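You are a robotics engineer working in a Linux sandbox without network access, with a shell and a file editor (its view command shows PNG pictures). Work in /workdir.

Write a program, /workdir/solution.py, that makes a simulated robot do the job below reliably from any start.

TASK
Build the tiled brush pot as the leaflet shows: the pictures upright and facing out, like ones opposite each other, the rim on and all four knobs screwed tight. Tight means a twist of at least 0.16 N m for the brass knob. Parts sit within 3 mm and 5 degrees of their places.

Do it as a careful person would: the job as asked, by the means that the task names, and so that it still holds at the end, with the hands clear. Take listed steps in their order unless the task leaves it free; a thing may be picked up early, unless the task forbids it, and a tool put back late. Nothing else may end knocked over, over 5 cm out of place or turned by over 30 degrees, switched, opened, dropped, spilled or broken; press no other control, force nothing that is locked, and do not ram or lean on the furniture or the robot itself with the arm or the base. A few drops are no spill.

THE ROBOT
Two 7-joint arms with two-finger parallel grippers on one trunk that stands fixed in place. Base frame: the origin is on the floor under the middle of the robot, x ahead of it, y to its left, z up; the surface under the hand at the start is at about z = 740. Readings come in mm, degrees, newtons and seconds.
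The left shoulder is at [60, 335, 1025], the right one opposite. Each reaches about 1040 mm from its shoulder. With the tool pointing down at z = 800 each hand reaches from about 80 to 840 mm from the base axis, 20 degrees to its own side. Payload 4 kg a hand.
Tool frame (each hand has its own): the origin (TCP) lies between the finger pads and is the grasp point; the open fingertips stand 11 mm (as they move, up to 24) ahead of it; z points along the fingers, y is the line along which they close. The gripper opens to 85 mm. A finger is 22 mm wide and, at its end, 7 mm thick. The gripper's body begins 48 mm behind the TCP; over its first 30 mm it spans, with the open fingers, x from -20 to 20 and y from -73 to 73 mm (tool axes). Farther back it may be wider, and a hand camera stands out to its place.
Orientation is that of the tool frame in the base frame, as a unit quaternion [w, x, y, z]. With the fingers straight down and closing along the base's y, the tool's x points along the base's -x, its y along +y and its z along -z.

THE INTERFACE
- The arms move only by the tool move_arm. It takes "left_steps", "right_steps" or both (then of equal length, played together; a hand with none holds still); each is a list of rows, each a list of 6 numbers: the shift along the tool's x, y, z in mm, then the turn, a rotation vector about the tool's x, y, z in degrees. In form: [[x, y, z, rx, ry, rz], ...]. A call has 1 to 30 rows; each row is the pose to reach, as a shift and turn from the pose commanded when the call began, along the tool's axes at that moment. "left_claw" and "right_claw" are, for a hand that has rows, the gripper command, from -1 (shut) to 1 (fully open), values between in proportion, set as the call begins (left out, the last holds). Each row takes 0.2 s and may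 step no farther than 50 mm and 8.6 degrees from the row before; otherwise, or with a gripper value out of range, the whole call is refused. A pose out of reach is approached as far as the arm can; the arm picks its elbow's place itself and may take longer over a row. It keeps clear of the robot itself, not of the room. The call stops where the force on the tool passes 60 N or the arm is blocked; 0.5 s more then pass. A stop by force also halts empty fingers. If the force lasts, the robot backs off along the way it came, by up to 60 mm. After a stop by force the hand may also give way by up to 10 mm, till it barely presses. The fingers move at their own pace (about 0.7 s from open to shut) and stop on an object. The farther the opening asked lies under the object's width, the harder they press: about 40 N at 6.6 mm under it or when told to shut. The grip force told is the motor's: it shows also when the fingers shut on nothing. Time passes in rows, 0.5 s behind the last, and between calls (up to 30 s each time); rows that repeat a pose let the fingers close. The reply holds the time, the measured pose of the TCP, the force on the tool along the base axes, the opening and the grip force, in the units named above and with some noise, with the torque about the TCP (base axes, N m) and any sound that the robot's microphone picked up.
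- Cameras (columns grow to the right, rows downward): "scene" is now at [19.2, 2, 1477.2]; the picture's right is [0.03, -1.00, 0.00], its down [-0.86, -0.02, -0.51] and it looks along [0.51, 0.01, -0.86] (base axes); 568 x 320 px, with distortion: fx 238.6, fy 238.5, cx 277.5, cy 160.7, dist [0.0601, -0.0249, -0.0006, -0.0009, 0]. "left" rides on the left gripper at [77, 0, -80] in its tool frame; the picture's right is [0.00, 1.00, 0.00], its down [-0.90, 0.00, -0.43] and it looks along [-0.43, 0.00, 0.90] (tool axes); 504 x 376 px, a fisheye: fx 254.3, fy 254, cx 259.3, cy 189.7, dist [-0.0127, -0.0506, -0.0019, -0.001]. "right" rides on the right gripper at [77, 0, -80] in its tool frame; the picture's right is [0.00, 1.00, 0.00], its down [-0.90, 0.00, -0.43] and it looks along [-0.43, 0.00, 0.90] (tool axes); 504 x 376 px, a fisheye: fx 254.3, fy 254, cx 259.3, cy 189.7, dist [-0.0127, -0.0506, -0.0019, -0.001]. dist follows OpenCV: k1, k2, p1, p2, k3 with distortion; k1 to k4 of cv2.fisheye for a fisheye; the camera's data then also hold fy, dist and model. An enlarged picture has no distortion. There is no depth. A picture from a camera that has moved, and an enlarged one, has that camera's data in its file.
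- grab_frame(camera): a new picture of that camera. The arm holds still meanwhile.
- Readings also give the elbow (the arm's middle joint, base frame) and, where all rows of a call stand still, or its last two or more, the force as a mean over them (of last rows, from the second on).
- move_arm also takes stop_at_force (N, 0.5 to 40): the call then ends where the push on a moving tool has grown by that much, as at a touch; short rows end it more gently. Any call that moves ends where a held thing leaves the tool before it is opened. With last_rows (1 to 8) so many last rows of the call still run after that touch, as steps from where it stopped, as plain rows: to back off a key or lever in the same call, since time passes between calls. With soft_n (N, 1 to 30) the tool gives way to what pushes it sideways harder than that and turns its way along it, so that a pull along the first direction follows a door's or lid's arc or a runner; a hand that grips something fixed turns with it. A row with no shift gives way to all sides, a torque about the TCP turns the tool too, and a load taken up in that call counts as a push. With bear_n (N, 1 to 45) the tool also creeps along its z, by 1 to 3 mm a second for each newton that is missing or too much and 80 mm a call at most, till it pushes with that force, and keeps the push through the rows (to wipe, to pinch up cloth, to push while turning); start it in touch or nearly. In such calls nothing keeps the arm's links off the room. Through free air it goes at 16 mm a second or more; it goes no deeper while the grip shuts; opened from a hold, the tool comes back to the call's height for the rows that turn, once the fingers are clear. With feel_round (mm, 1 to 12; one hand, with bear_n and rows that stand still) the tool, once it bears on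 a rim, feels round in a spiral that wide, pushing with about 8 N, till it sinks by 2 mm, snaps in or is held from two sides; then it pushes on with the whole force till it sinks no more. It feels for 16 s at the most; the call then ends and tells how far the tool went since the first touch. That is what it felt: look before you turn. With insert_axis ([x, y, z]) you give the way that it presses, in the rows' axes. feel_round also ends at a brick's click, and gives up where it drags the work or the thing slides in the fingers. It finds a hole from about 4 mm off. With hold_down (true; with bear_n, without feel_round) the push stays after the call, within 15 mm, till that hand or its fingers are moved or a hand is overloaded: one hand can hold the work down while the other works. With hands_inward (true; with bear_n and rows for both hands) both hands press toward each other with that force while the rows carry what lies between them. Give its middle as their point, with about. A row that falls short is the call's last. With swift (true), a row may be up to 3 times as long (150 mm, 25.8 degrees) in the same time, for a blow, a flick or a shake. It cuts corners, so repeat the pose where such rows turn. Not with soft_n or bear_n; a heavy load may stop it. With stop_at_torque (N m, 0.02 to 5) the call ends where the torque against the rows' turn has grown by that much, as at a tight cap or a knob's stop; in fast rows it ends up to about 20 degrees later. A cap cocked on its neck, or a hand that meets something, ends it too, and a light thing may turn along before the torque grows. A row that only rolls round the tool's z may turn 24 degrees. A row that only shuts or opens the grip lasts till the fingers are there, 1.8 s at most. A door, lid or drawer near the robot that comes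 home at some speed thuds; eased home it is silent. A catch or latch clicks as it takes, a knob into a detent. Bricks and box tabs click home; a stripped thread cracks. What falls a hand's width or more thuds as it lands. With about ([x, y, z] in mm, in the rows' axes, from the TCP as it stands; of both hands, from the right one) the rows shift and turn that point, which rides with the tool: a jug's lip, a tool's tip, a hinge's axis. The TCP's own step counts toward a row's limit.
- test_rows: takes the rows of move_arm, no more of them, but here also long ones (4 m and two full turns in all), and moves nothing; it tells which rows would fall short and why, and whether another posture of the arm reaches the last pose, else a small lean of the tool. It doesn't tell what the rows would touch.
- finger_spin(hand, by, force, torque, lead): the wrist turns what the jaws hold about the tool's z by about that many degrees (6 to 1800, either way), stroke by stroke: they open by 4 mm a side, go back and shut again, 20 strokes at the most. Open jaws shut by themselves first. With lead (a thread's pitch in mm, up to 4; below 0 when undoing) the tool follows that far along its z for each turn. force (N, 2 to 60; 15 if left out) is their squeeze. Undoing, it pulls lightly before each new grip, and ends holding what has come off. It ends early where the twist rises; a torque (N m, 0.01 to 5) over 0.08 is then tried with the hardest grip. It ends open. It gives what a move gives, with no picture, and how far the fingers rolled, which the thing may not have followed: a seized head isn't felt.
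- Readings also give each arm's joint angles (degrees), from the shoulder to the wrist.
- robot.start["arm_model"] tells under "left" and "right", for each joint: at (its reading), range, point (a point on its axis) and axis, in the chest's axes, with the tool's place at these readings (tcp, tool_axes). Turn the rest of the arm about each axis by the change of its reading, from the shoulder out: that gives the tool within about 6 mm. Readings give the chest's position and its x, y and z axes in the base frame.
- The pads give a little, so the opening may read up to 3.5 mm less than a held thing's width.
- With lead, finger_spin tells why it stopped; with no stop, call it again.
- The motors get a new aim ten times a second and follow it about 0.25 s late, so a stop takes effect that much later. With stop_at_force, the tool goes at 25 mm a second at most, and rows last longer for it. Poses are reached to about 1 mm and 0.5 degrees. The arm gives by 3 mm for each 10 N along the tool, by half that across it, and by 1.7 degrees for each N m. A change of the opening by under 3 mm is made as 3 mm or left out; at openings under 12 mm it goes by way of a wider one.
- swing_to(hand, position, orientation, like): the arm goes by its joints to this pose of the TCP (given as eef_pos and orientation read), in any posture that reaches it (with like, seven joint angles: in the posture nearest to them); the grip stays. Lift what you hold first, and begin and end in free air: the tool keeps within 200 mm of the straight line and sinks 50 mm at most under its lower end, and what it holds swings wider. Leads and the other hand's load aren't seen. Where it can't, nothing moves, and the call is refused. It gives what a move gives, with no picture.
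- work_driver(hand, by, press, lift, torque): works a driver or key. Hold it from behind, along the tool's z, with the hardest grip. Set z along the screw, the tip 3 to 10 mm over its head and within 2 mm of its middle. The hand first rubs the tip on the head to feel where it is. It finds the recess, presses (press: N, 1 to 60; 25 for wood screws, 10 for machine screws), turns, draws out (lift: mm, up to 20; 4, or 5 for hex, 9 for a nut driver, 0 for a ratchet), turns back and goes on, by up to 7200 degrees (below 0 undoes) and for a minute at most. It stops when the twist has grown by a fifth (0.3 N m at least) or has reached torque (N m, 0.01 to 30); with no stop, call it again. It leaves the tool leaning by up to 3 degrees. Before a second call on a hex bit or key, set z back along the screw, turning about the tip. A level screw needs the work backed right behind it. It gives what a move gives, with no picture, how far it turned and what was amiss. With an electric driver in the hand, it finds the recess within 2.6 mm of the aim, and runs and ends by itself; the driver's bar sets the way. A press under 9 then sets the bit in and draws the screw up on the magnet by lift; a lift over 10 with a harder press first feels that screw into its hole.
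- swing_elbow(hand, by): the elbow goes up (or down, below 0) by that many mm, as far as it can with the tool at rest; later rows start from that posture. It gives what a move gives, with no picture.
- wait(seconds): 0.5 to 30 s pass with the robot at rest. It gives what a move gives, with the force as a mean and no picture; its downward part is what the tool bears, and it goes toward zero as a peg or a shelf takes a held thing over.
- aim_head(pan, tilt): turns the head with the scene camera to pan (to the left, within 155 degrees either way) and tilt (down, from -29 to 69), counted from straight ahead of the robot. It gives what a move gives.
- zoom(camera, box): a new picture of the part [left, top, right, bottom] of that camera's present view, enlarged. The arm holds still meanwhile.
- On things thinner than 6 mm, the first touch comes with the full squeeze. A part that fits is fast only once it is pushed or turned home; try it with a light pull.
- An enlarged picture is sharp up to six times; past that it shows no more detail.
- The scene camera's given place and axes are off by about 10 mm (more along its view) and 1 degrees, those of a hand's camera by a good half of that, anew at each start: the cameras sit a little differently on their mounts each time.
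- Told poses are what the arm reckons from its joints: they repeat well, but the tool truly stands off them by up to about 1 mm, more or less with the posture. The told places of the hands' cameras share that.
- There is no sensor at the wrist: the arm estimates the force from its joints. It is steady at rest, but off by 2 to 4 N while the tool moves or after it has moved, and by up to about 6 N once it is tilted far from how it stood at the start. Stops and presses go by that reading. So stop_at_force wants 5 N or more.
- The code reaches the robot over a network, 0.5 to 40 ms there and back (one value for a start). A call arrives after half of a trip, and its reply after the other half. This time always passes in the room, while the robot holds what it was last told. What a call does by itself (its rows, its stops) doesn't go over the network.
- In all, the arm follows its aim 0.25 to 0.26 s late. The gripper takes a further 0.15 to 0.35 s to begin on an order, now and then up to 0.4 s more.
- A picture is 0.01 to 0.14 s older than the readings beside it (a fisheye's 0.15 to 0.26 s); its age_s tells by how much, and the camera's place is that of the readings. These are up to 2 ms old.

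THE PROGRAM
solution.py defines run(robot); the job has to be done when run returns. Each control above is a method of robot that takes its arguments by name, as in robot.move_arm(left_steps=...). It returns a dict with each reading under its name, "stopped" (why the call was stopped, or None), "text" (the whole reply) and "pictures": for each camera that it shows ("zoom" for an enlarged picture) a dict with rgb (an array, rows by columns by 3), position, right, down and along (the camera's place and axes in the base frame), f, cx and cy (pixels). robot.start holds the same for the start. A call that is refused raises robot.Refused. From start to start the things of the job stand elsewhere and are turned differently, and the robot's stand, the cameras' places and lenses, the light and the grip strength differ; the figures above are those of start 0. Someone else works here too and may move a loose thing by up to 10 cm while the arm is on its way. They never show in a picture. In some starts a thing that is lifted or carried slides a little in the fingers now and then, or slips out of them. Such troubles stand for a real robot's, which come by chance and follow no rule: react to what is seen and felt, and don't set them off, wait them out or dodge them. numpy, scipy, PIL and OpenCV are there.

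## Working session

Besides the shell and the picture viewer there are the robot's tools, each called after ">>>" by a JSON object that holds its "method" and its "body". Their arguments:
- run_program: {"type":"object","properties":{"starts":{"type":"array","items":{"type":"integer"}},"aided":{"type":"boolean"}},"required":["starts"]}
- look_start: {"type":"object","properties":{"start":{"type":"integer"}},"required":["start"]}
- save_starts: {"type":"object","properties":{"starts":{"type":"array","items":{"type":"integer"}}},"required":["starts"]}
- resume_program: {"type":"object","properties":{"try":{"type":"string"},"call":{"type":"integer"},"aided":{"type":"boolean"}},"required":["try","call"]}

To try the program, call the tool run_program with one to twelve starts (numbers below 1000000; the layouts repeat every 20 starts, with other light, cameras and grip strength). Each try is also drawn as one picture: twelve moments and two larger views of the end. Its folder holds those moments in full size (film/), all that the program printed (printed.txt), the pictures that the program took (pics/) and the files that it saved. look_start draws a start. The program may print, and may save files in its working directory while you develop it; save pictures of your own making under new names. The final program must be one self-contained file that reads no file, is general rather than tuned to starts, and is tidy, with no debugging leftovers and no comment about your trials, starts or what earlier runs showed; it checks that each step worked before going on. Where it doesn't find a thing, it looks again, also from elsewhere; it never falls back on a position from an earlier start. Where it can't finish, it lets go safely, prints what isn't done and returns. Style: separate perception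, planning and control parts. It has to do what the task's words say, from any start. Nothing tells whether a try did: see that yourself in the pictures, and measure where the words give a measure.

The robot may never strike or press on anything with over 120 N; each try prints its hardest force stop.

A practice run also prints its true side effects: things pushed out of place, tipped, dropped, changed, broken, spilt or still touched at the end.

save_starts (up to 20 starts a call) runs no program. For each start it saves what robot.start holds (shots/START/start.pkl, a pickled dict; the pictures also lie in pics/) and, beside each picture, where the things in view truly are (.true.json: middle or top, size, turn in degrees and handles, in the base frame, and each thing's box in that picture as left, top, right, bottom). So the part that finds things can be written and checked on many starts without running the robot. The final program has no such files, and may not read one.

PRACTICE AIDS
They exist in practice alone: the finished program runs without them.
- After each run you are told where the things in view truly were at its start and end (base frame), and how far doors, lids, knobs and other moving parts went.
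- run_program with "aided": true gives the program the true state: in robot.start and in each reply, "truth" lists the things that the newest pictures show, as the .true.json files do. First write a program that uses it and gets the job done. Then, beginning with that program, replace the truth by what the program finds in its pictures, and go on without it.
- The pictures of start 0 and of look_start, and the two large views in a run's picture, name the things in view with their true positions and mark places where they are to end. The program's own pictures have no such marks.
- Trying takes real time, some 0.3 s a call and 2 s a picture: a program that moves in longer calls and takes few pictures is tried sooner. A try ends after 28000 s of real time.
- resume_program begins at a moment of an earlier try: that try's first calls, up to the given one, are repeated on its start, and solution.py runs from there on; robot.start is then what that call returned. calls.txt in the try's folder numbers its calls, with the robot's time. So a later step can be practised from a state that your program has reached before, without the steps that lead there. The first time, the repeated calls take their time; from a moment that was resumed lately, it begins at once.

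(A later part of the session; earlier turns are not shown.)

```bash
cd /workdir; ls; wc -l src/*.py; cat build.py; cat src/geometry.py src/parts.py
```

```text
armdev.py
base_lib.py
build.py
dev.py
dump.py
lay.py
log.txt
main.py
meas.py
mont.py
pics
probe009.py
runs
shots
solution.py
src
start0
sv.py
t0.py
t1.py
t2.py
t3.py
t4.py
t5.py
t6.py
t7.py
t8.py
t9.py
tab.py
v
   51 src/arm0.py
  183 src/control.py
   64 src/debug.py
  245 src/edges.py
   91 src/geometry.py
  323 src/job.py
  259 src/parts.py
  282 src/planning.py
  158 src/survey.py
 1656 total
import sys,os
mods=['head','geometry','parts','edges','survey','strays','planning','control','job']+sys.argv[1:]
open('/workdir/solution.py','w').write(''.join(open(f'/workdir/src/{m}.py').read() for m in mods if os.path.exists(f'/workdir/src/{m}.py')))
import functools
import itertools
from dataclasses import dataclass

import cv2
import numpy as np
from scipy import ndimage
from scipy.optimize import least_squares
from scipy.spatial.transform import Rotation

# ======================================================================================
# Geometry: poses are 4 x 4 matrices in the base frame, in millimetres and degrees
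# ======================================================================================

TABLE_Z = 740.0
UP = np.array([0.0, 0.0, 1.0])
POINT_DOWN = np.diag([-1.0, 1.0, -1.0])


def pose(position=(0.0, 0.0, 0.0), rotation=None):
    result = np.eye(4)
    result[:3, 3] = position
    if rotation is not None:
        result[:3, :3] = rotation
    return result


def turn(vector):
    return cv2.Rodrigues(np.radians(np.asarray(vector, float)))[0]


def turn_vector(rotation):
    return Rotation.from_matrix(rotation[:3, :3]).as_rotvec(degrees=True)


def upright(x, y, z, yaw=0.0):
    return pose((x, y, z), turn([0, 0, yaw]))


def tool_pose(position, yaw, lean=0.0):
    """A tool that points down; a positive lean swings its tip towards its camera's side."""
    return pose(position, turn([0, 0, yaw]) @ POINT_DOWN @ turn([0, lean, 0]))


def inverse(T):
    return pose(-T[:3, :3].T @ T[:3, 3], T[:3, :3].T)


def transform(T, points):
    return np.asarray(points, float) @ T[:3, :3].T + T[:3, 3]


def shifted(T, offset):
    return pose(T[:3, 3] + offset, T[:3, :3])


def raised(T, height):
    return shifted(T, UP * height)


def at_height(T, z):
    return raised(T, z - T[2, 3])


def wrap(angle, period=360.0):
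    return (angle + period / 2) % period - period / 2


def bearing(vector):
    return float(np.degrees(np.arctan2(vector[1], vector[0])))


def yaw_of(rotation):
    """The part of a rotation that is about the vertical."""
    return bearing((rotation[0, 0] + rotation[1, 1], rotation[1, 0] - rotation[0, 1]))


def tool_yaw(T):
    return yaw_of(T[:3, :3] @ POINT_DOWN)


def tilt_of(T):
    return float(np.degrees(np.arccos(np.clip(T[2, 2], -1, 1))))


def flat_distance(a, b):
    return float(np.linalg.norm(a[:2, 3] - b[:2, 3]))


def unit(vectors):
    return vectors / (np.linalg.norm(vectors, axis=-1, keepdims=True) + 1e-12)


# ======================================================================================
# Parts: what the kit, its holders and the gripper look like
# ======================================================================================

PITCH = 45.0  # from the middle of the pot to a rod, along either axis
CORNERS = [(-PITCH, -PITCH), (PITCH, -PITCH), (PITCH, PITCH), (-PITCH, PITCH)]
PLATE_TOP = 16.4
SOCKET_FLOOR = 12.0
ROD_TIP = 139.0
POST_HEIGHT = 105.0
TILE_HEIGHT = 99.0
RIM_HEIGHT = 12.0
KNOB_HEIGHT = 19.0
RIM_SEAT = SOCKET_FLOOR + POST_HEIGHT
KNOB_SINK = 5.0  # how far a knob drops over a rod before its thread takes
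HOLDER_TOP = 12.0
HOLDER_PLACES = (-93.0, -31.0, 31.0, 93.0)


@dataclass
class Shape:
    """Points along a body's edges, to match with pictures, and boxes that fill the body."""
    points: np.ndarray
    tangents: np.ndarray
    faces: np.ndarray  # the normals on both sides of each point
    sharp: np.ndarray  # sharp edges show even where they are not on the outline
    boxes: np.ndarray  # lowest and highest corner of each box

    def skin(self):
        return skin(self.boxes)

    @classmethod
    def build(cls, edges, boxes, spacing, fewest=1):
        rows = []
        for start, end, one, other, sharp in edges:
            start, end = np.array(start, float), np.array(end, float)
            count = max(fewest, round(np.linalg.norm(end - start) / spacing))
            for share in (np.arange(count) + 0.5) / count:
                rows.append((start + share * (end - start), unit(end - start), (one, other), sharp))
        return cls(*(np.array(column) for column in zip(*rows)), np.array(boxes, float))


@dataclass(eq=False)
class Part:
    kind: str
    pose: np.ndarray
    shape: Shape = None
    picture: str = None

    def __post_init__(self):
        self.shape = self.shape or SHAPES[self.kind]

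    def at(self, new_pose):
        return Part(self.kind, new_pose, self.shape, self.picture)

    @property
    def corners(self):
        return transform(self.pose, box_corners(self.shape.boxes).reshape(-1, 3))

    @property
    def middle(self):
        return (self.corners.min(0) + self.corners.max(0)) / 2


def box(half_x, half_y, bottom, top, x=0.0, y=0.0):
    return [(x - half_x, y - half_y, bottom), (x + half_x, y + half_y, top)]


def box_corners(boxes):
    return np.array([list(itertools.product(*zip(*one))) for one in boxes])


def skin(boxes):
    """Points spread over the faces of boxes, more closely on small ones."""
    points = []
    for low, high in boxes:
        spacing = np.clip(np.min(high - low) / 2, 6, 24)
        lines = [np.linspace(a, b, int(np.ceil((b - a) / spacing)) + 1) for a, b in zip(low, high)]
        grid = np.array(list(itertools.product(*lines)))
        points.append(grid[np.any((grid == low) | (grid == high), axis=1)])
    return np.concatenate(points)


def rectangle(half_x, half_y, x=0.0, y=0.0):
    return np.array([(-half_x, -half_y), (half_x, -half_y), (half_x, half_y), (-half_x, half_y)]) + (x, y)


def polygon(radius, sides, x=0.0, y=0.0):
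    angles = (np.arange(sides) + 0.5) * 2 * np.pi / sides
    return radius * np.c_[np.cos(angles), np.sin(angles)] + (x, y)


def prism_edges(outline, bottom, top):
    """Edges of an upright prism; the outline runs anticlockwise, or clockwise round a hole."""
    following = np.roll(outline, -1, 0)
    sides = unit(following - outline)
    outward = np.c_[sides[:, 1], -sides[:, 0], np.zeros(len(sides))]
    edges = []
    for i, (a, b) in enumerate(zip(outline, following)):
        edges.append(((*a, top), (*b, top), outward[i], UP, True))
        edges.append(((*a, bottom), (*b, bottom), outward[i], -UP, True))
        bend = np.cross(outward[i - 1], outward[i])[2]
        if bend > 0:
            edges.append(((*a, bottom), (*a, top), outward[i - 1], outward[i], bend > 0.7))
    return edges


def hole_edges(outline, top):
    return [edge for edge in prism_edges(outline[::-1], top - 1, top) if edge[0][2] == top]


def lathe_edges(profile, sides, x=0.0, y=0.0):
    """Edges of a round body, from the radii and heights of its side; only its top ring is sharp."""
    rings = [np.c_[polygon(radius, sides, x, y), np.full(sides, z)] for radius, z in profile]
    normals = [unit(np.cross(np.roll(low, -1, 0) - low, high - low)) for low, high in zip(rings, rings[1:])]
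    normals.append(np.tile(UP, (sides, 1)))
    edges = []
    for level, (low, high) in enumerate(zip(rings, rings[1:])):
        for i in range(sides):
            edges.append((low[i], high[i], normals[level][i - 1], normals[level][i], False))
            edges.append((high[i - 1], high[i], normals[level][i - 1], normals[level + 1][i - 1],
                          high is rings[-1] and profile[-1][0] > 1))
    return edges


def base_shape():
    edges = prism_edges(rectangle(64.4, 64.4), 0, PLATE_TOP)
    boxes = [box(64.4, 64.4, 0, PLATE_TOP)]
    for x, y in CORNERS:
        edges += hole_edges(rectangle(12.65, 12.65, x, y), PLATE_TOP)
        edges += lathe_edges([(2.85, ROD_TIP - depth) for depth in range(11, 0, -2)] + [(2, ROD_TIP)], 20, x, y)
        boxes.append(box(2.1, 2.1, PLATE_TOP, ROD_TIP, x, y))
    return Shape.build(edges, boxes, 4.0)


def post_shape():
    """The grooves are in the +x and +y faces and widen at the top."""
    side, floor = 11.9, 7.0

    def outline(lip):
        return np.array([(-side, -side), (side, -side), (side, -lip), (floor, -lip), (floor, lip), (side, lip),
                         (side, side), (lip, side), (lip, floor), (-lip, floor), (-lip, side), (-side, side)])

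    edges = [edge for edge in prism_edges(outline(4.4), 0, POST_HEIGHT) if edge[0][2] == 0]
    edges += [edge for edge in prism_edges(outline(5.4), 0, POST_HEIGHT) if edge[0][2] > 0]
    edges += hole_edges(polygon(3.7, 12), POST_HEIGHT)
    boxes = [[(x0, y0, 0), (x1, y1, POST_HEIGHT)] for x0, y0, x1, y1 in
             [(-side, -side, floor, floor), (-side, -side, side, -5), (-side, -side, -5, side), (5, 5, side, side)]]
    return Shape.build(edges, boxes, 4.0, fewest=3)


def notch_shape():
    """The outline of the +x groove in the top of a post."""
    outline = [(11, -5.4), (7, -5.4), (7, 5.4), (11, 5.4)]
    edges = [((*a, POST_HEIGHT), (*b, POST_HEIGHT), UP, UP, True) for a, b in zip(outline, outline[1:])]
    return Shape.build(edges, np.zeros((0, 2, 3)), 0.7)


def tile_shape():
    """The picture is on the -y face."""
    edges = prism_edges(rectangle(37.5, 3.5), 0, TILE_HEIGHT)
    return Shape.build(edges, [box(37.5, 3.5, 0, TILE_HEIGHT)], 5.0, fewest=12)


def rim_shape():
    edges = prism_edges(rectangle(60, 60), 0, RIM_HEIGHT) + prism_edges(rectangle(35, 35)[::-1], 0, RIM_HEIGHT)
    for x, y in CORNERS:
        edges += hole_edges(polygon(3.8, 12, x, y), RIM_HEIGHT)
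    boxes = [box(60, 12.5, 0, RIM_HEIGHT, y=side) for side in (-47.5, 47.5)]
    boxes += [box(12.5, 60, 0, RIM_HEIGHT, x=side) for side in (-47.5, 47.5)]
    return Shape.build(edges, boxes, 4.0)


def knob_shape():
    """A nearly round collar under a dome."""
    dome = [(10.3, 10), (9.9, 11.6), (8.7, 13.7), (6.9, 15.7), (4.5, 17.5), (2.0, 18.6), (0.3, KNOB_HEIGHT)]
    edges = prism_edges(polygon(10.85, 24), 0, 10) + lathe_edges(dome, 24)
    boxes = [box(9.7, 4.5, 0, 11), box(4.5, 9.7, 0, 11), box(7.2, 7.2, 0, 12), box(5.5, 5.5, 0, 15), box(3, 3, 0, 18)]
    return Shape.build(edges, boxes, 1.5)


def holder_shape(half_width, fixture):
    edges = prism_edges(rectangle(half_width, 125), 0, HOLDER_TOP)
    boxes = [box(half_width, 125, 0, HOLDER_TOP)] + [box(*fixture, y=y) for y in HOLDER_PLACES]
    return Shape.build(edges, boxes, 5.0)


def leaflet_shape():
    """A tent card that rises at 60 degrees from a foot line along y."""
    levels = np.arange(0, 280, 20)
    return block_shape([box(160 - z / 1.75, 212, z, z + 20, x=157) for z in levels])


def block_shape(boxes):
    """A body that only hides things or stands in the way."""
    return Shape(np.zeros((0, 3)), np.zeros((0, 3)), np.zeros((0, 2, 3)), np.zeros(0, bool), np.array(boxes, float))


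SHAPES = {
    'base': base_shape(), 'post': post_shape(), 'tile': tile_shape(), 'rim': rim_shape(), 'knob': knob_shape(),
    'stand': holder_shape(35, (3, 3, HOLDER_TOP, 34)), 'rack': holder_shape(47.5, (30, 10, HOLDER_TOP, 38)),
    'leaflet': leaflet_shape(), 'notch': notch_shape(),
}


def fingertip_reach(opening):
    return 24 - 13 * (opening / 85) ** 2


@functools.lru_cache(maxsize=None)
def gripper_shape(opening):
    """Fingers, knuckles, body, camera and wrist, in the tool frame."""
    tip, half = fingertip_reach(opening), opening / 2
    boxes = [box(18, max(45, half + 31), -78, -48), box(40, 64, -150, -78),
             box(30, 25, -150, -62, x=70), box(48, 48, -350, -150)]
    for side in (-1, 1):
        boxes.append(box(11, 3.75, tip - 38, tip, y=side * (half + 3.75)))
        boxes.append(box(13, 5, tip - 38, tip - 12, y=side * (half + 12)))
        boxes.append(box(19, 15, -48, tip - 38, y=side * (half + 16)))
    return block_shape(boxes)


class Solids:
    """The boxes of several parts, in the base frame."""

    def __init__(self, parts):
        rows = [(part.pose[:3, :3], transform(part.pose, one.mean(0)), (one[1] - one[0]) / 2)
                for part in parts for one in part.shape.boxes]
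        self.axes = np.reshape([row[0] for row in rows], (-1, 3, 3))
        self.middles, self.halves = (np.reshape([row[k] for row in rows], (-1, 3)) for k in (1, 2))
        self.extents = np.einsum('nij,nj->ni', np.abs(self.axes), self.halves)

    def near(self, points, distance):
        low, high = points.min(0) - distance, points.max(0) + distance
        return np.all((self.middles - self.extents < high) & (self.middles + self.extents > low), axis=1)

    def clearance(self, points, enough=25.0):
        """From the points to the nearest box; below zero inside one."""
        near = self.near(points, enough)
        if not near.any():
            return enough
        points = points[points[:, 2] < (self.middles + self.extents)[near, 2].max() + enough]
        outside = np.abs((points - self.middles[near, None]) @ self.axes[near]) - self.halves[near, None]
        distances = np.linalg.norm(np.maximum(outside, 0), axis=2) + np.minimum(outside.max(2), 0)
        return min(enough, float(distances.min()))

    def hide(self, points, eye, margin):
        """Whether a box, grown by the margin, lies between each point and the eye."""
        near = self.near(np.r_[points, [eye]], 1.0)
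        start = (points - self.middles[near, None]) @ self.axes[near]
        ray = (eye - points) @ self.axes[near]
        ray[np.abs(ray) < 1e-9] = 1e-9
        halves = self.halves[near, None] + margin
        one, other = (-halves - start) / ray, (halves - start) / ray
        enter, leave = np.minimum(one, other).max(2), np.maximum(one, other).min(2)
        return ((enter < leave) & (leave > 0) & (leave < 1)).any(0)
```

```bash
cd /workdir; cat src/edges.py
```

```text
# ======================================================================================
# Perception, 1: matching a part's edges with pictures
# ======================================================================================

# How far a part may be from where it is expected: along x, y, z, then about x, y, z
ON_TABLE = (6.0, 6.0, 0.7, 0.1, 0.1, 4.0)
UNMOVED = (2.0, 2.0, 0.7, 0.1, 0.1, 1.0)
IN_HOLDER = (4.0, 4.0, 1.0, 1.0, 1.0, 4.0)
IN_FINGERS = (2.5, 0.6, 4.0, 0.5, 2.0, 0.7)
ANY_WAY = (6.0, 6.0, 5.0, 1.0, 1.0, 3.0)

# Brightness and two colour differences; wood and table often differ only in colour
CONTRASTS = np.array([[0.3, 0.5, 0.2], [0.8, 0.0, -0.8], [0.4, -0.8, 0.4]])


@dataclass
class View:
    """An undistorted picture from a hand's camera."""
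    image: np.ndarray
    camera: np.ndarray
    focal: float
    centre: np.ndarray
    hand: list  # the gripper and its load

    @property
    def eye(self):
        return self.camera[:3, 3]

    def project(self, points):
        """Pixel positions, and whether they are in the picture."""
        local = transform(inverse(self.camera), points)
        pixels = self.focal * local[..., :2] / np.maximum(local[..., 2:], 1.0) + self.centre
        size = np.array(self.image.shape[1::-1])
        return pixels, (local[..., 2] > 1) & np.all((pixels > 1) & (pixels < size - 2), axis=-1)

    def sample(self, points, layer=None):
        """Values of the picture, or of a layer of the same size, at a two-dimensional array of points."""
        pixels = self.project(points)[0].astype(np.float32)
        return cv2.remap(self.image if layer is None else layer, pixels[..., 0], pixels[..., 1],
                         cv2.INTER_LINEAR, borderMode=cv2.BORDER_REPLICATE)

    def shows(self, points, others=()):
        return self.project(points)[1] & ~Solids([*self.hand, *others]).hide(points, self.eye, 0.5)


class Lens:
    """A hand's fisheye camera: where it sits on the tool and what it can see."""

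    def __init__(self, picture, tool):
        self.mount = inverse(tool) @ self.told_pose(picture)
        self.error = np.eye(4)
        self.focal, self.centre = picture['f'], np.array([picture['cx'], picture['cy']])
        self.distortion = np.array(picture['dist'])
        self.size = np.array(picture['rgb'].shape[1::-1])

    @staticmethod
    def told_pose(picture):
        axes = np.column_stack([picture[name] for name in ('right', 'down', 'along')])
        return pose(picture['position'], Rotation.from_matrix(axes).as_matrix())

    def pixels(self, tool, points):
        local = transform(inverse(tool @ self.mount @ self.error), points)
        radius = np.linalg.norm(local[:, :2], axis=1, keepdims=True)
        angle = np.minimum(np.arctan2(radius, local[:, 2:]), 1.2)
        angle = angle * (1 + angle ** (2 * np.arange(1, 5)) @ self.distortion[:4, None])
        return self.centre + self.focal * angle * unit(local[:, :2])

    def sees(self, tool, points, others):
        pixels = self.pixels(tool, points)
        inside = np.all((pixels > 5) & (pixels < self.size - 5) & (np.abs(pixels - self.centre) < 190), axis=1)
        return inside & ~Solids(others).hide(points, (tool @ self.mount @ self.error)[:3, 3], 0.5)

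    def box_around(self, tool, points, margin):
        """The piece of the picture that holds the points, with a margin in millimetres."""
        around = (points[:, None] + margin * np.r_[np.eye(3), -np.eye(3)]).reshape(-1, 3)
        pixels = np.clip(self.pixels(tool, around), np.maximum(self.centre - 190, 0), np.minimum(self.centre + 190, self.size))
        half = min(max(42, np.ptp(pixels, axis=0).max() / 2), self.size.min() / 2)
        middle = np.clip((pixels.min(0) + pixels.max(0)) / 2, half, self.size - half)
        return [int(value) for value in np.r_[middle - half, middle + half]]

    def view(self, picture, hand):
        return View(picture['rgb'].astype(np.float32), self.told_pose(picture) @ self.error, picture['f'],
                    np.array([picture['cx'], picture['cy']]), hand)


@dataclass
class Edges:
    """Visible edge points, and the contrast met at a row of offsets across each of them."""
    points: np.ndarray
    normals: np.ndarray
    grain: np.ndarray  # millimetres per pixel
    offsets: np.ndarray
    contrast: np.ndarray

    @property
    def tolerance(self):
        return np.hypot(0.25, 0.8 * self.grain)

    def slopes(self, frame):
        """How far each point moves across its edge for each small shift and turn of the frame."""
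        points, normals = transform(inverse(frame), self.points), self.normals @ frame[:3, :3]
        return np.c_[normals, np.radians(np.cross(points, normals))]

    def nearest(self, expected, spread):
        """Offset and contrast of the best edge near the expected offset."""
        c = self.contrast
        peaks = (c[:, 1:-1] >= c[:, :-2]) & (c[:, 1:-1] > c[:, 2:])
        nearness = np.exp(-0.5 * ((self.offsets[1:-1] - expected[:, None]) / spread[:, None]) ** 2)
        best = np.argmax(peaks * c[:, 1:-1] * nearness, axis=1) + 1
        rows = np.arange(len(c))
        before, at, after = (c[rows, best + k] for k in (-1, 0, 1))
        between = np.clip(0.5 * (before - after) / np.minimum(before - 2 * at + after, -1e-6), -0.5, 0.5)
        return self.offsets[best] + between * (self.offsets[1] - self.offsets[0]), at * peaks[rows, best - 1]

    def support(self, expected):
        """How much more contrast lies at the expected offsets than a little beside them."""
        agreement = []
        for aside in (0.0, -2.5, 2.5):
            aim = expected + aside * self.tolerance
            offsets, contrast = self.nearest(aim, self.tolerance)
            agreement.append(np.mean(contrast * np.exp(-0.5 * ((offsets - aim) / (0.8 * self.tolerance)) ** 2)))
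        return float(agreement[0] - np.mean(agreement[1:]))


@dataclass
class Match:
    motion: np.ndarray  # takes the parts from where they were expected to where they are
    support: float  # how clearly the pictures show their edges there, from about 0 to 1
    count: int

    @property
    def found(self):
        return self.support > 0.25


def visible_edges(parts, view, others):
    points = np.concatenate([transform(part.pose, part.shape.points) for part in parts])
    tangents = np.concatenate([part.shape.tangents @ part.pose[:3, :3].T for part in parts])
    faces = np.concatenate([part.shape.faces @ part.pose[:3, :3].T for part in parts])
    sharp = np.concatenate([part.shape.sharp for part in parts])
    sight = unit(view.eye - points)
    facing = np.einsum('nkj,nj->nk', faces, sight) > 0
    normals = np.cross(tangents, sight)
    keep = np.where(sharp, facing.any(1), facing[:, 0] != facing[:, 1]) & (np.linalg.norm(normals, axis=1) > 0.15)
    keep[keep] = view.shows(points[keep], others) & ~Solids(parts).hide(points[keep], view.eye, -0.4)
    return points[keep], unit(normals[keep]), np.cross(sight, unit(normals))[keep]


def read_edges(parts, views, others, reach):
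    offsets = np.linspace(-reach, reach, 81)
    step = offsets[1] - offsets[0]
    rows = []
    for view in views:
        points, normals, tangents = visible_edges(parts, view, others)
        if len(points) == 0:
            continue
        grain = transform(inverse(view.camera), points)[:, 2] / view.focal
        across = points[:, None] + offsets[:, None] * normals[:, None]
        colours = np.mean([view.sample(across + (k * grain[:, None] * tangents)[:, None]) for k in (-2, 0, 2)], axis=0)
        blur = max(0.8, np.median(grain) / step, 0.1 / step)
        change = ndimage.gaussian_filter1d(colours @ CONTRASTS.T, blur, axis=1, order=1, mode='nearest')
        level = ndimage.gaussian_filter1d(colours.mean(2), 6 * blur, axis=1, mode='nearest')
        strength = np.linalg.norm(change, axis=2) * blur / (level + 25)
        strength = np.maximum(strength - 0.7 * ndimage.gaussian_filter1d(strength, 4 * blur, axis=1, mode='nearest'), 0)
        rows.append((points, normals, grain, strength / (strength + 0.02)))
    if not rows:
        return None
    points, normals, grain, contrast = (np.concatenate(column) for column in zip(*rows))
    return Edges(points, normals, grain, offsets, contrast)


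def search_motion(edges, frame, slack, so_far, scales):
    """The motion, within the slack, that lays the edges on the most contrast; searched ever more finely."""
    random = np.random.default_rng(0)
    chosen = random.permutation(len(edges.points))[:400]
    slopes, contrast = edges.slopes(frame)[chosen], edges.contrast[chosen]
    step = edges.offsets[1] - edges.offsets[0]
    best = np.zeros((1, 6))
    for scale in scales:
        spread = np.linalg.inv(6 * slopes.T @ slopes / len(slopes) / scale ** 2 + np.diag(slack ** -2))
        tries = best[random.integers(len(best), size=2000)] + random.multivariate_normal(np.zeros(6), spread, 2000)
        tries = np.r_[best, tries]
        smooth = ndimage.gaussian_filter1d(contrast, max(0.7, min(1.5, 0.25 * scale) / step), axis=1, mode='constant')
        smooth = np.pad(smooth, ((0, 0), (1, 1)))
        columns = np.clip(np.rint((tries @ slopes.T - edges.offsets[0]) / step).astype(int) + 1, 0, smooth.shape[1] - 1)
        likelihood = np.exp(-0.01 * np.sum(((so_far + tries) / slack) ** 2, axis=1))
        best = tries[np.argsort(-smooth[np.arange(len(slopes)), columns].mean(1) * likelihood)[:30]]
    return best[0]


def refine_motion(edges, frame, slack, so_far):
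    """A robust least-squares step onto the nearest edges, and how well it lands on them."""
    slopes, tolerance = edges.slopes(frame), edges.tolerance
    motion = np.zeros(6)
    for spread in (1.5, 1.0, 1.0):
        offsets, contrast = edges.nearest(slopes @ motion, 1.5 * spread * tolerance)
        misfit = (offsets - slopes @ motion) / tolerance
        weights = contrast / (1 + (misfit / spread) ** 2) ** 2 / tolerance ** 2 * min(1.0, 100 / len(offsets))
        motion = np.linalg.solve(slopes.T @ (weights[:, None] * slopes) + np.diag(slack ** -2),
                                 slopes.T @ (weights * offsets) - so_far / slack ** 2)
    return motion, edges.support(slopes @ motion)


def support(parts, views, others):
    """How clearly the views show the parts' edges just where they are."""
    edges = read_edges(parts, views, others, 3.5)
    return edges.support(np.zeros(len(edges.points))) if edges else 0.0


def match(parts, views, slack, others=(), frame=None):
    """Move the parts as one body, about the frame, till their edges lie on those in the views."""
    slack = np.array(slack, float)
    frame = pose(parts[0].middle, parts[0].pose[:3, :3]) if frame is None else frame
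    step, clearness, edges = np.zeros(6), 0.0, None
    for reach, scales in ((2.5 * slack[:3].max() + 2, (30, 3, 1.5, 0.8)), (3.5, (1.2, 0.8, 0.5, 0.25)), (3.5, None)):
        moved = frame @ pose(step[:3], turn(step[3:]))
        edges = read_edges([part.at(moved @ inverse(frame) @ part.pose) for part in parts], views, others, reach)
        if edges is None or len(edges.points) < 15:
            return Match(np.eye(4), 0.0, 0)
        pivot = pose(moved[:3, 3], frame[:3, :3])
        if scales:
            step = step + search_motion(edges, pivot, slack, step, scales)
        else:
            change, clearness = refine_motion(edges, pivot, slack, step)
            step = step + change
    return Match(frame @ pose(step[:3], turn(step[3:])) @ inverse(frame), clearness, len(edges.points))


def camera_error(views, poses):
    """How a camera really sits against its told place, from the poses that it saw of one standing part."""
    centre = pose(UP * ROD_TIP / 2)

    def misfit(guess):
        error, part = pose(guess[:3], turn(guess[3:6])), upright(*guess[6:]) @ centre
        rows = [guess[:3] / 6, guess[3:6] / 1.0, [(guess[8] - TABLE_Z) / 0.3]]
        for view, seen in zip(views, poses):
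            off = inverse(part) @ view.camera @ error @ inverse(view.camera) @ seen @ centre
            rows += [off[:3, 3] / 0.5, turn_vector(off) / 0.15]
        return np.concatenate(rows)

    start = np.r_[np.zeros(6), poses[0][:2, 3], TABLE_Z, yaw_of(poses[0])]
    result = least_squares(misfit, start, loss='soft_l1')
    return pose(result.x[:3], turn(result.x[3:6])), upright(*result.x[6:]), float(np.sqrt(np.mean(result.fun ** 2)))
```

```bash
cd /workdir; cat src/survey.py
```

```text
# ======================================================================================
# Perception, 2: finding things on the table
# ======================================================================================

CELL = 2.0
MAP_X, MAP_Y = np.meshgrid(np.arange(200, 940, CELL), np.arange(-700, 700, CELL), indexing='ij')

# A footprint: its half sizes, those of its window, and the turn after which it looks the same
FOOTPRINTS = {
    'base': ((64, 64), None, 90), 'rim': ((60, 60), (35, 35), 90), 'knob': ((7, 7), None, 1),
    'stand': ((35, 125), None, 180), 'rack': ((47.5, 125), None, 180),
}


class TableMap:
    """The table from above. Only what several views agree on is kept, so tall things do not smear."""

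    def __init__(self, views, others=()):
        cells = np.dstack([MAP_X, MAP_Y, np.full(MAP_X.shape, TABLE_Z + 8)])
        warmth, light = zip(*(self.layers(view, cells, others) for view in views))
        self.warmth = self.agreed(warmth)
        self.wood = np.clip((self.warmth - 0.15) / 0.2, 0, 1)
        self.paper = np.clip((self.agreed(light) - 0.1) / 0.2, 0, 1)

    @staticmethod
    def layers(view, cells, others):
        """How much redder and how much lighter than the bare table each cell looks."""
        coarse = cells[::5, ::5]
        shown = view.shows(coarse.reshape(-1, 3), others).reshape(coarse.shape[:2])
        shown = ndimage.binary_erosion(shown, border_value=1).repeat(5, 0).repeat(5, 1)
        colour = np.log(view.sample(cells) + 4)
        warmth, light = colour[..., 0] - colour[..., 2], colour.mean(2)
        middle = shown & (MAP_X > 340) & (MAP_X < 700) & (np.abs(MAP_Y) < 480)
        if not middle.any():
            return np.full(shown.shape, np.inf), np.full(shown.shape, np.inf)
        warmth -= np.percentile(warmth[middle], 35)
        light -= np.median(light[middle & (np.abs(warmth) < 0.08)])
        return np.where(shown, warmth, np.inf), np.where(shown, light, np.inf)

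    @staticmethod
    def agreed(layers):
        """The lower quartile over the views that show a cell."""
        rank = np.isfinite(layers).sum(0) // 4
        values = np.take_along_axis(np.sort(layers, axis=0), rank[None], axis=0)[0]
        return np.where(np.isfinite(values), values, 0).astype(np.float32)

    @staticmethod
    def best_place(layer, pattern, size, yaws):
        """Where a pattern, a function that says what is inside and outside it, fits the layer best."""
        steps = np.arange(-size, size + 1, CELL)
        x, y = np.meshgrid(steps, steps, indexing='ij')
        best = (-np.inf, None)
        for yaw in yaws:
            cos, sin = np.cos(np.radians(yaw)), np.sin(np.radians(yaw))
            inside, outside = pattern(cos * x + sin * y, cos * y - sin * x)
            kernel = (inside / inside.sum() - outside / outside.sum()).astype(np.float32)
            scores = cv2.filter2D(layer, -1, kernel, borderType=cv2.BORDER_CONSTANT)
            cell = np.unravel_index(np.argmax(scores), scores.shape)
            if scores[cell] > best[0]:
                best = (scores[cell], upright(MAP_X[cell], MAP_Y[cell], TABLE_Z, yaw))
        return best

    def take(self, kind):
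        """The best wood-coloured footprint of this kind, if there is one; it is then rubbed out."""
        (half_x, half_y), window, period = FOOTPRINTS[kind]
        gap = 9 if kind == 'knob' else 2

        def pattern(x, y):
            beyond = np.maximum(np.abs(x) - half_x, np.abs(y) - half_y)
            hollow = (np.abs(x) < window[0]) & (np.abs(y) < window[1]) if window else np.zeros(x.shape, bool)
            return (beyond < 0) & ~hollow, ((beyond > gap) & (beyond < gap + 10)) | hollow

        size = 2 * round(np.hypot(half_x + gap + 10, half_y + gap + 10) / 2)
        score, place = self.best_place(self.wood, pattern, size, np.arange(0, period, 3))
        return self.rub_out(Part(kind, place), 5) if score > 0.55 else None

    def take_knobs(self, count):
        knobs = []
        for _ in range(count + 4):
            knob = self.take('knob')
            if knob is None or len(knobs) == count:
                break
            if self.warmth[np.hypot(MAP_X - knob.pose[0, 3], MAP_Y - knob.pose[1, 3]) < 8].mean() > 0.5:
                knobs.append(knob)
        return knobs

    def take_leaflet(self):
        """The tent card, by the long bright foot that it turns to the robot."""
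        def pattern(x, y):
            span = np.abs(y) < 210
            beside = (np.abs(y) > 214) & (np.abs(y) < 240) & (x > 0) & (x < 30)
            return span & (x > 0) & (x < 30), (span & (x < -4) & (x > -24)) | beside

        score, place = self.best_place(np.maximum(self.paper, self.wood), pattern, 244, np.arange(-30, 31, 2))
        return self.rub_out(Part('leaflet', place), 8) if score > 0.5 else None

    def without(self, parts):
        for part in parts:
            self.rub_out(part, 5)
        return self

    def rub_out(self, part, margin):
        low, high = part.shape.boxes[:, 0].min(0) - margin, part.shape.boxes[:, 1].max(0) + margin
        cells = transform(inverse(part.pose), np.dstack([MAP_X, MAP_Y, np.full(MAP_X.shape, TABLE_Z + 8)]))
        covered = np.all((cells > low) & (cells < high), axis=2)
        self.wood[covered] = self.paper[covered] = 0
        return part


def picture_on(tile, views, others):
    """Which picture the views show on the tile's -y face: a red fish, a blue flower or none."""
    x, z = np.meshgrid(np.linspace(-26, 26, 27), np.linspace(48, 84, 19))
    points = transform(tile.pose, np.dstack([x, np.full(x.shape, -3.6), z]))
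    colours = []
    for view in views:
        if unit(view.eye - tile.middle) @ tile.pose[:3, 1] < -0.12:
            colours.append(view.sample(points).reshape(-1, 3)[view.shows(points.reshape(-1, 3), others)])
    if sum(map(len, colours)) < 200:
        return None
    colours = np.log(np.concatenate(colours) + 4)
    red, green, blue = (colours - np.median(colours - colours.mean(1, keepdims=True), axis=0)).T
    fish, flower = np.mean(red - green > 0.22), np.mean(blue - red > 0.22)
    if max(fish, flower) < 0.08:
        return None
    return 'fish' if fish > flower else 'flower'


def turned_to_grooves(post, views, others):
    """The post's pose, turned by quarters so that its grooves lie where the views show notches in its top."""
    sides = [post.pose @ upright(0, 0, 0, yaw) for yaw in range(0, 360, 90)]
    notched = np.array([support([Part('post', side, SHAPES['notch'])], views, others) for side in sides])
    return sides[np.argmax(notched + np.roll(notched, -1))]


def locate(part, view, others):
    """The pose of a loose part near where it is expected, or None."""
    slack = {'rim': ON_TABLE, 'knob': (*ON_TABLE[:5], 0.1)}.get(part.kind, IN_HOLDER)
    seen = match([part], [view], slack, others)
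    if part.kind == 'post':
        part = part.at(turned_to_grooves(part.at(seen.motion @ part.pose), [view], others))
        seen = match([part], [view], slack, others)
    return seen.motion @ part.pose if seen.found else None


def identify(expected, view, others):
    """The post or tile that stands at a place in a holder, or None; a tile counts only if its picture shows."""
    found = locate(expected, view, others)
    if found is None:
        return None
    if expected.kind == 'post':
        return expected.at(found)
    for tile in (expected.at(found), expected.at(found @ upright(0, 0, 0, 180))):
        tile.picture = picture_on(tile, [view], others)
        if tile.picture:
            return tile
    return None
```

```bash
cd /workdir; cat src/planning.py
```

```text
# ======================================================================================
# Planning: reach, routes, viewpoints and grasps
# ======================================================================================

SIDES = {'left': 1.0, 'right': -1.0}
WRIST_BACK = 309.5  # from the TCP back to the wrist
UPPER_ARM, FOREARM = 420.8, 314.3
FULL_STRETCH = 726.0  # from shoulder to wrist, a little short of the straight arm
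NEAREST_WRIST = 215.0
CRUISE_Z = 1085.0  # the hand is over everything on the table here
STROKE = 264.0  # of the wrist, in screwing


@dataclass
class Handling:
    """How a kind of part is gripped and put in; heights in millimetres."""
    width: float
    opening: float
    look_from: float  # over the grasp
    lift: float  # that frees it from its holder
    entry: float  # over its seat, where it first meets the pot
    hover: float  # over its seat, where it is well above the rods


HANDLING = {
    'post': Handling(24.0, 46, 52, 35, ROD_TIP - SOCKET_FLOOR, ROD_TIP - SOCKET_FLOOR + 11),
    'tile': Handling(7.0, 30, 54, 40, SOCKET_FLOOR + POST_HEIGHT - PLATE_TOP, ROD_TIP - PLATE_TOP + 11),
    'rim': Handling(25.0, 48, 70, 25, ROD_TIP - RIM_SEAT, ROD_TIP - RIM_SEAT + 15),
    'knob': Handling(21.2, 38, 55, 20, KNOB_SINK, KNOB_SINK + 22),
}


def shoulder(hand):
    return np.array([60.0, SIDES[hand] * 335.0, 1025.0])


def wrist_offset(hand, tool):
    return tool[:3, 3] - WRIST_BACK * tool[:3, 2] - shoulder(hand)


def winding(hand, tool):
    """How far the last joint is turned from its one end, near 0, towards its other, near 340."""
    return (SIDES[hand] * (tool_yaw(tool) - bearing(wrist_offset(hand, tool))) + 10) % 360 - 10


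def wound_yaw(hand, tool, wound):
    """The tool's yaw, counted on through full turns, at about that winding."""
    rough = bearing(wrist_offset(hand, tool)) + SIDES[hand] * wound
    return rough + wrap(tool_yaw(tool) - rough)


def strain(hand, tool):
    """How awkward a pose is for an arm: 0 is easy, infinite is out of reach."""
    offset = wrist_offset(hand, tool)
    stretch, level = np.linalg.norm(offset), np.linalg.norm(offset[:2])
    wound = winding(hand, tool)
    if stretch > FULL_STRETCH or level < NEAREST_WRIST or not 10 < wound < 335:
        return np.inf
    droop = np.arccos((FOREARM ** 2 + stretch ** 2 - UPPER_ARM ** 2) / (2 * FOREARM * stretch))
    slope = np.arctan2(offset[2], level) - droop
    bend = np.degrees(np.arccos(np.r_[np.cos(slope) * offset[:2] / level, np.sin(slope)] @ tool[:3, 2]))
    if bend > 112:
        return np.inf
    excess = [(stretch - 670) / 25, (300 - level) / 50, (abs(wound - 175) - 120) / 25, (bend - 100) / 10, (25 - bend) / 15]
    return float(np.sum(np.maximum(excess, 0) ** 2))


def within_reach(hand, tool, stretch=FULL_STRETCH):
    """The pose, shifted level towards or away from the shoulder as far as is needed."""
    offset = wrist_offset(hand, tool)
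    level = np.linalg.norm(offset[:2])
    wanted = np.clip(level, NEAREST_WRIST, np.sqrt(stretch ** 2 - offset[2] ** 2))
    return shifted(tool, np.r_[offset[:2] * (wanted / level - 1), 0])


def line(start, start_yaw, goal, goal_yaw, spacing=4.0):
    """Closely spaced poses after the start, up to the goal."""
    leans = [turn_vector(turn([0, 0, -yaw]) @ tool[:3, :3] @ POINT_DOWN)
             for tool, yaw in ((start, start_yaw), (goal, goal_yaw))]
    shift, swing = goal[:3, 3] - start[:3, 3], goal_yaw - start_yaw
    count = int(max(1, np.ceil(np.linalg.norm(shift) / spacing), np.ceil(np.hypot(swing, np.linalg.norm(leans[1] - leans[0])))))
    return [pose(start[:3, 3] + share * shift,
                 turn([0, 0, start_yaw + share * swing]) @ turn(leans[0] + share * (leans[1] - leans[0])) @ POINT_DOWN)
            for share in np.arange(1, count + 1) / count]


def rows_along(path, step, swing):
    """Poses on a closely spaced path that lie a step or a swing apart, with shorter steps at both ends."""
    moves = [inverse(one) @ other for one, other in zip(path, path[1:])]
    lengths = np.cumsum([0] + [max(np.linalg.norm(move[:3, 3]) / step, np.linalg.norm(turn_vector(move)) / swing)
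                               for move in moves])
    count = int(np.ceil(lengths[-1])) if lengths[-1] > 1 else 0
    return [path[i] for i in np.searchsorted(lengths, (np.arange(count) + 0.5) * lengths[-1] / max(count, 1))] + path[-1:]


def room(tool, body, solids):
    """The gap between the things on the table and points that ride with the tool."""
    return solids.clearance(transform(tool, body))


def route(hand, start, start_yaw, goal, body, solids):
    """Stretches of poses that take the tool to the goal: straight if that is clear, else over the top."""
    goal_yaw = wound_yaw(hand, goal, winding(hand, goal))
    ends = [(transform(tool, body[::20])[:, :2], room(tool, body, solids)) for tool in (start, goal)]

    def is_clear(tool, margin):
        places = transform(tool, body[::20])[:, :2]
        needed = min(margin, *(gap - 1 + 0.2 * np.abs(places - end).max() for end, gap in ends))
        return room(tool, body, solids) >= needed and transform(tool, body)[:, 2].min() > TABLE_Z

    heights = np.arange(max(start[2, 3], goal[2, 3]), 1150, 15)
    for margin, height in itertools.product((20, 8), [None, *heights]):
        stops = [(start, start_yaw), (goal, goal_yaw)]
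        if height is not None:
            stops[1:1] = [(at_height(tool, height), yaw) for tool, yaw in stops if height - tool[2, 3] > 1]
        stretches = [[within_reach(hand, tool, FULL_STRETCH + 3) for tool in line(*one, *other)]
                     for one, other in zip(stops, stops[1:])]
        if all(is_clear(tool, margin) for stretch in stretches for tool in stretch[::3]):
            return stretches
    return None


def cheapest(options, further_cost):
    """The best of (cost, option) pairs, working out the further cost only where it may matter."""
    best_cost, best = np.inf, None
    for cost, option in sorted(options, key=lambda pair: pair[0]):
        if cost >= best_cost:
            break
        cost += further_cost(option)
        if cost < best_cost:
            best_cost, best = cost, option
    return best_cost, best


def rest_pose(hand):
    return tool_pose((330, SIDES[hand] * 520, CRUISE_Z), SIDES[hand] * 70)


def survey_poses(hand):
    """High poses from which a hand's camera covers its half of the table."""
    places = [np.array([x, SIDES[hand] * y, CRUISE_Z]) for x, y in ((450, 380), (620, 330), (600, 60), (440, 60))]
    return [tool_pose(place, bearing(place - shoulder(hand)) + SIDES[hand] * 20) for place in places]


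def circling_poses(hand, base):
    """Poses from which the camera sees the pot's base from all round."""
    above = transform(base.pose, UP * 205)
    poses = []
    for wound, lean, ahead in ((20, 0, -15), (100, 0, 25), (180, 20, 25), (260, 0, -5), (325, -10, 25)):
        tool = tool_pose(above, bearing(above - shoulder(hand)) + SIDES[hand] * wound, lean)
        poses.append(within_reach(hand, at_height(tool @ pose((ahead, 0, 0)), above[2]), 712))
    return poses


def viewpoint(arms, eye, targets):
    """The arm and the pose that best show the targets from about the eye."""
    options = []
    for arm, yaw, lean in itertools.product(arms, range(0, 360, 15), (0, 15, -15)):
        tool = tool_pose((0, 0, 0), yaw, lean)
        wanted = shifted(tool, eye - (tool @ arm.lens.mount)[:3, 3])
        tool = within_reach(arm.hand, wanted, 700)
        options.append((strain(arm.hand, tool) + abs(lean) / 30 + flat_distance(tool, wanted) / 30, (arm, tool)))

    def unseen(option):
        arm, tool = option
        return 20 * np.mean(~arm.lens.sees(tool, targets, arm.occluders(tool)))

    return cheapest(options, unseen)[1]


def sighting_pose(arm, hover, base):
    """A pose near the hover from which the nearest rods' tips show past the gripper and its load."""
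    tips = transform(base.pose, [(x, y, ROD_TIP) for x, y in CORNERS])
    needed = 1 + 2 * (np.linalg.norm((tips - arm.carried(hover)[0].middle)[:, :2], axis=1) < 55)
    back = -unit(hover[:3, 0] * (1, 1, 0))
    options = [within_reach(arm.hand, shifted(hover, back * distance), 722) for distance in (0, 20, 40, 60)]
    return max(options, key=lambda tool: needed @ arm.lens.sees(tool, tips, arm.occluders(tool)))


def grasps(part):
    """(Cost, tool pose in the part's frame) for the ways to grip an upright part."""
    tip = fingertip_reach(HANDLING[part.kind].width)
    result = []
    for lean in (0, 15, 30, -15):
        low_corner = pose((5 * np.sign(lean), 0, -tip))
        height = 1.5 + 6 * abs(np.sin(np.radians(lean)))
        if part.kind == 'post':
            tools = [tool_pose((0, 0, POST_HEIGHT - 11), yaw, lean) for yaw in range(0, 360, 90)]
        elif part.kind == 'tile':
            tools = [tool_pose((0, 0, TILE_HEIGHT - 7), yaw, lean) for yaw in (0, 180)]
        elif part.kind == 'rim':
            tools = [upright(0, 0, 0, side) @ tool_pose((0, 47.5, height), yaw, lean) @ low_corner
                     for side in range(0, 360, 90) for yaw in (0, 180)]
        else:
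            tools = [tool_pose((0, 0, height), yaw, lean) @ low_corner for yaw in range(0, 360, 20)]
        result += [(abs(lean) / 10 + (lean < 0), tool) for tool in tools]
    return result


def seats(kind, place):
    """The poses, in the frame of the pot's base, in which a part fills one of the four places."""
    quarter = upright(0, 0, 0, 90 * place)
    if kind == 'post':
        return [quarter @ upright(-PITCH, -PITCH, SOCKET_FLOOR)]
    if kind == 'tile':
        return [quarter @ upright(0, -PITCH, PLATE_TOP)]
    if kind == 'rim':
        return [upright(0, 0, RIM_SEAT, yaw) for yaw in range(0, 360, 90)]
    return [quarter @ upright(-PITCH, -PITCH, ROD_TIP - KNOB_SINK, yaw) for yaw in range(0, 360, 30)]


@dataclass
class Transfer:
    hand: str
    part: Part
    grasp: np.ndarray
    place: int
    seat: np.ndarray


def crowding(tool, kind, height, solids):
    """How tight it is for the open gripper at a pose and on its way down there."""
    body = gripper_shape(HANDLING[kind].opening).skin
    gap = min(room(raised(tool, up), body, solids) for up in np.linspace(0, height, 4))
    return np.inf if gap < 4 else (max(0, 20 - gap) / 7) ** 2


def plan_transfer(parts, place, base, others, busy_hand):
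    """The easiest way to bring one of the parts to a place in the pot, and its cost."""
    kind = parts[0].kind
    handling = HANDLING[kind]
    options = []
    for part, hand in itertools.product(parts, SIDES):
        for cost, grasp in grasps(part):
            pick = part.pose @ grasp
            cost += (hand != busy_hand) + strain(hand, raised(pick, handling.look_from)) + 0.2 * strain(hand, pick)
            for seat in seats(kind, place) if np.isfinite(cost) else ():
                put = base.pose @ seat @ grasp
                swing = abs(winding(hand, put) - winding(hand, pick)) / 300
                options.append((cost + swing + strain(hand, raised(put, handling.hover)) + 0.2 * strain(hand, put),
                                Transfer(hand, part, grasp, place, seat)))
    solids = {part: Solids([other for other in others if other is not part]) for part in parts}
    at_pick = {}

    def further_cost(transfer):
        part, grasp = transfer.part, transfer.grasp
        key = (part, grasp.tobytes())
        if key not in at_pick:
            at_pick[key] = crowding(part.pose @ grasp, kind, handling.look_from, solids[part])
        if np.isinf(at_pick[key]):
            return np.inf
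        return at_pick[key] + 0.3 * crowding(base.pose @ transfer.seat @ grasp, kind, handling.hover, solids[part])

    return cheapest(options, further_cost)


def plan_seat(arm, places, base):
    """The easiest place and seat for a part that is in the hand already."""
    kind = arm.load.kind
    return min(((place, seat) for place in places for seat in seats(kind, place)), key=lambda option: strain(
        arm.hand, raised(base.pose @ option[1] @ inverse(arm.load.pose), HANDLING[kind].hover)))


def centred_in_fingers(held, grasp):
    """A part's pose in the tool frame once the fingers have drawn it to their middle."""
    return shifted(held, (0, -(held @ grasp)[1, 3], 0))


def screwing_poses(hand, knob):
    """The tool's poses at the start and end of a long tightening stroke on a knob that sits on a rod."""
    tool = knob.pose @ tool_pose((0, 0, 2.5 + fingertip_reach(HANDLING['knob'].width)), 0)
    middle = bearing(wrist_offset(hand, tool)) + SIDES[hand] * 172
    return [tool_pose(tool[:3, 3], middle + side * STROKE / 2) for side in (1, -1)]


def plan_screwing(arms, knob, busy_hand):
    """The arm that best reaches a knob on the pot, and its stroke."""
    strokes = [(arm, screwing_poses(arm.hand, knob)) for arm in arms]
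    return min(strokes, key=lambda option: (option[0].hand != busy_hand)
               + strain(option[0].hand, raised(option[1][0], HANDLING['knob'].look_from)))
```

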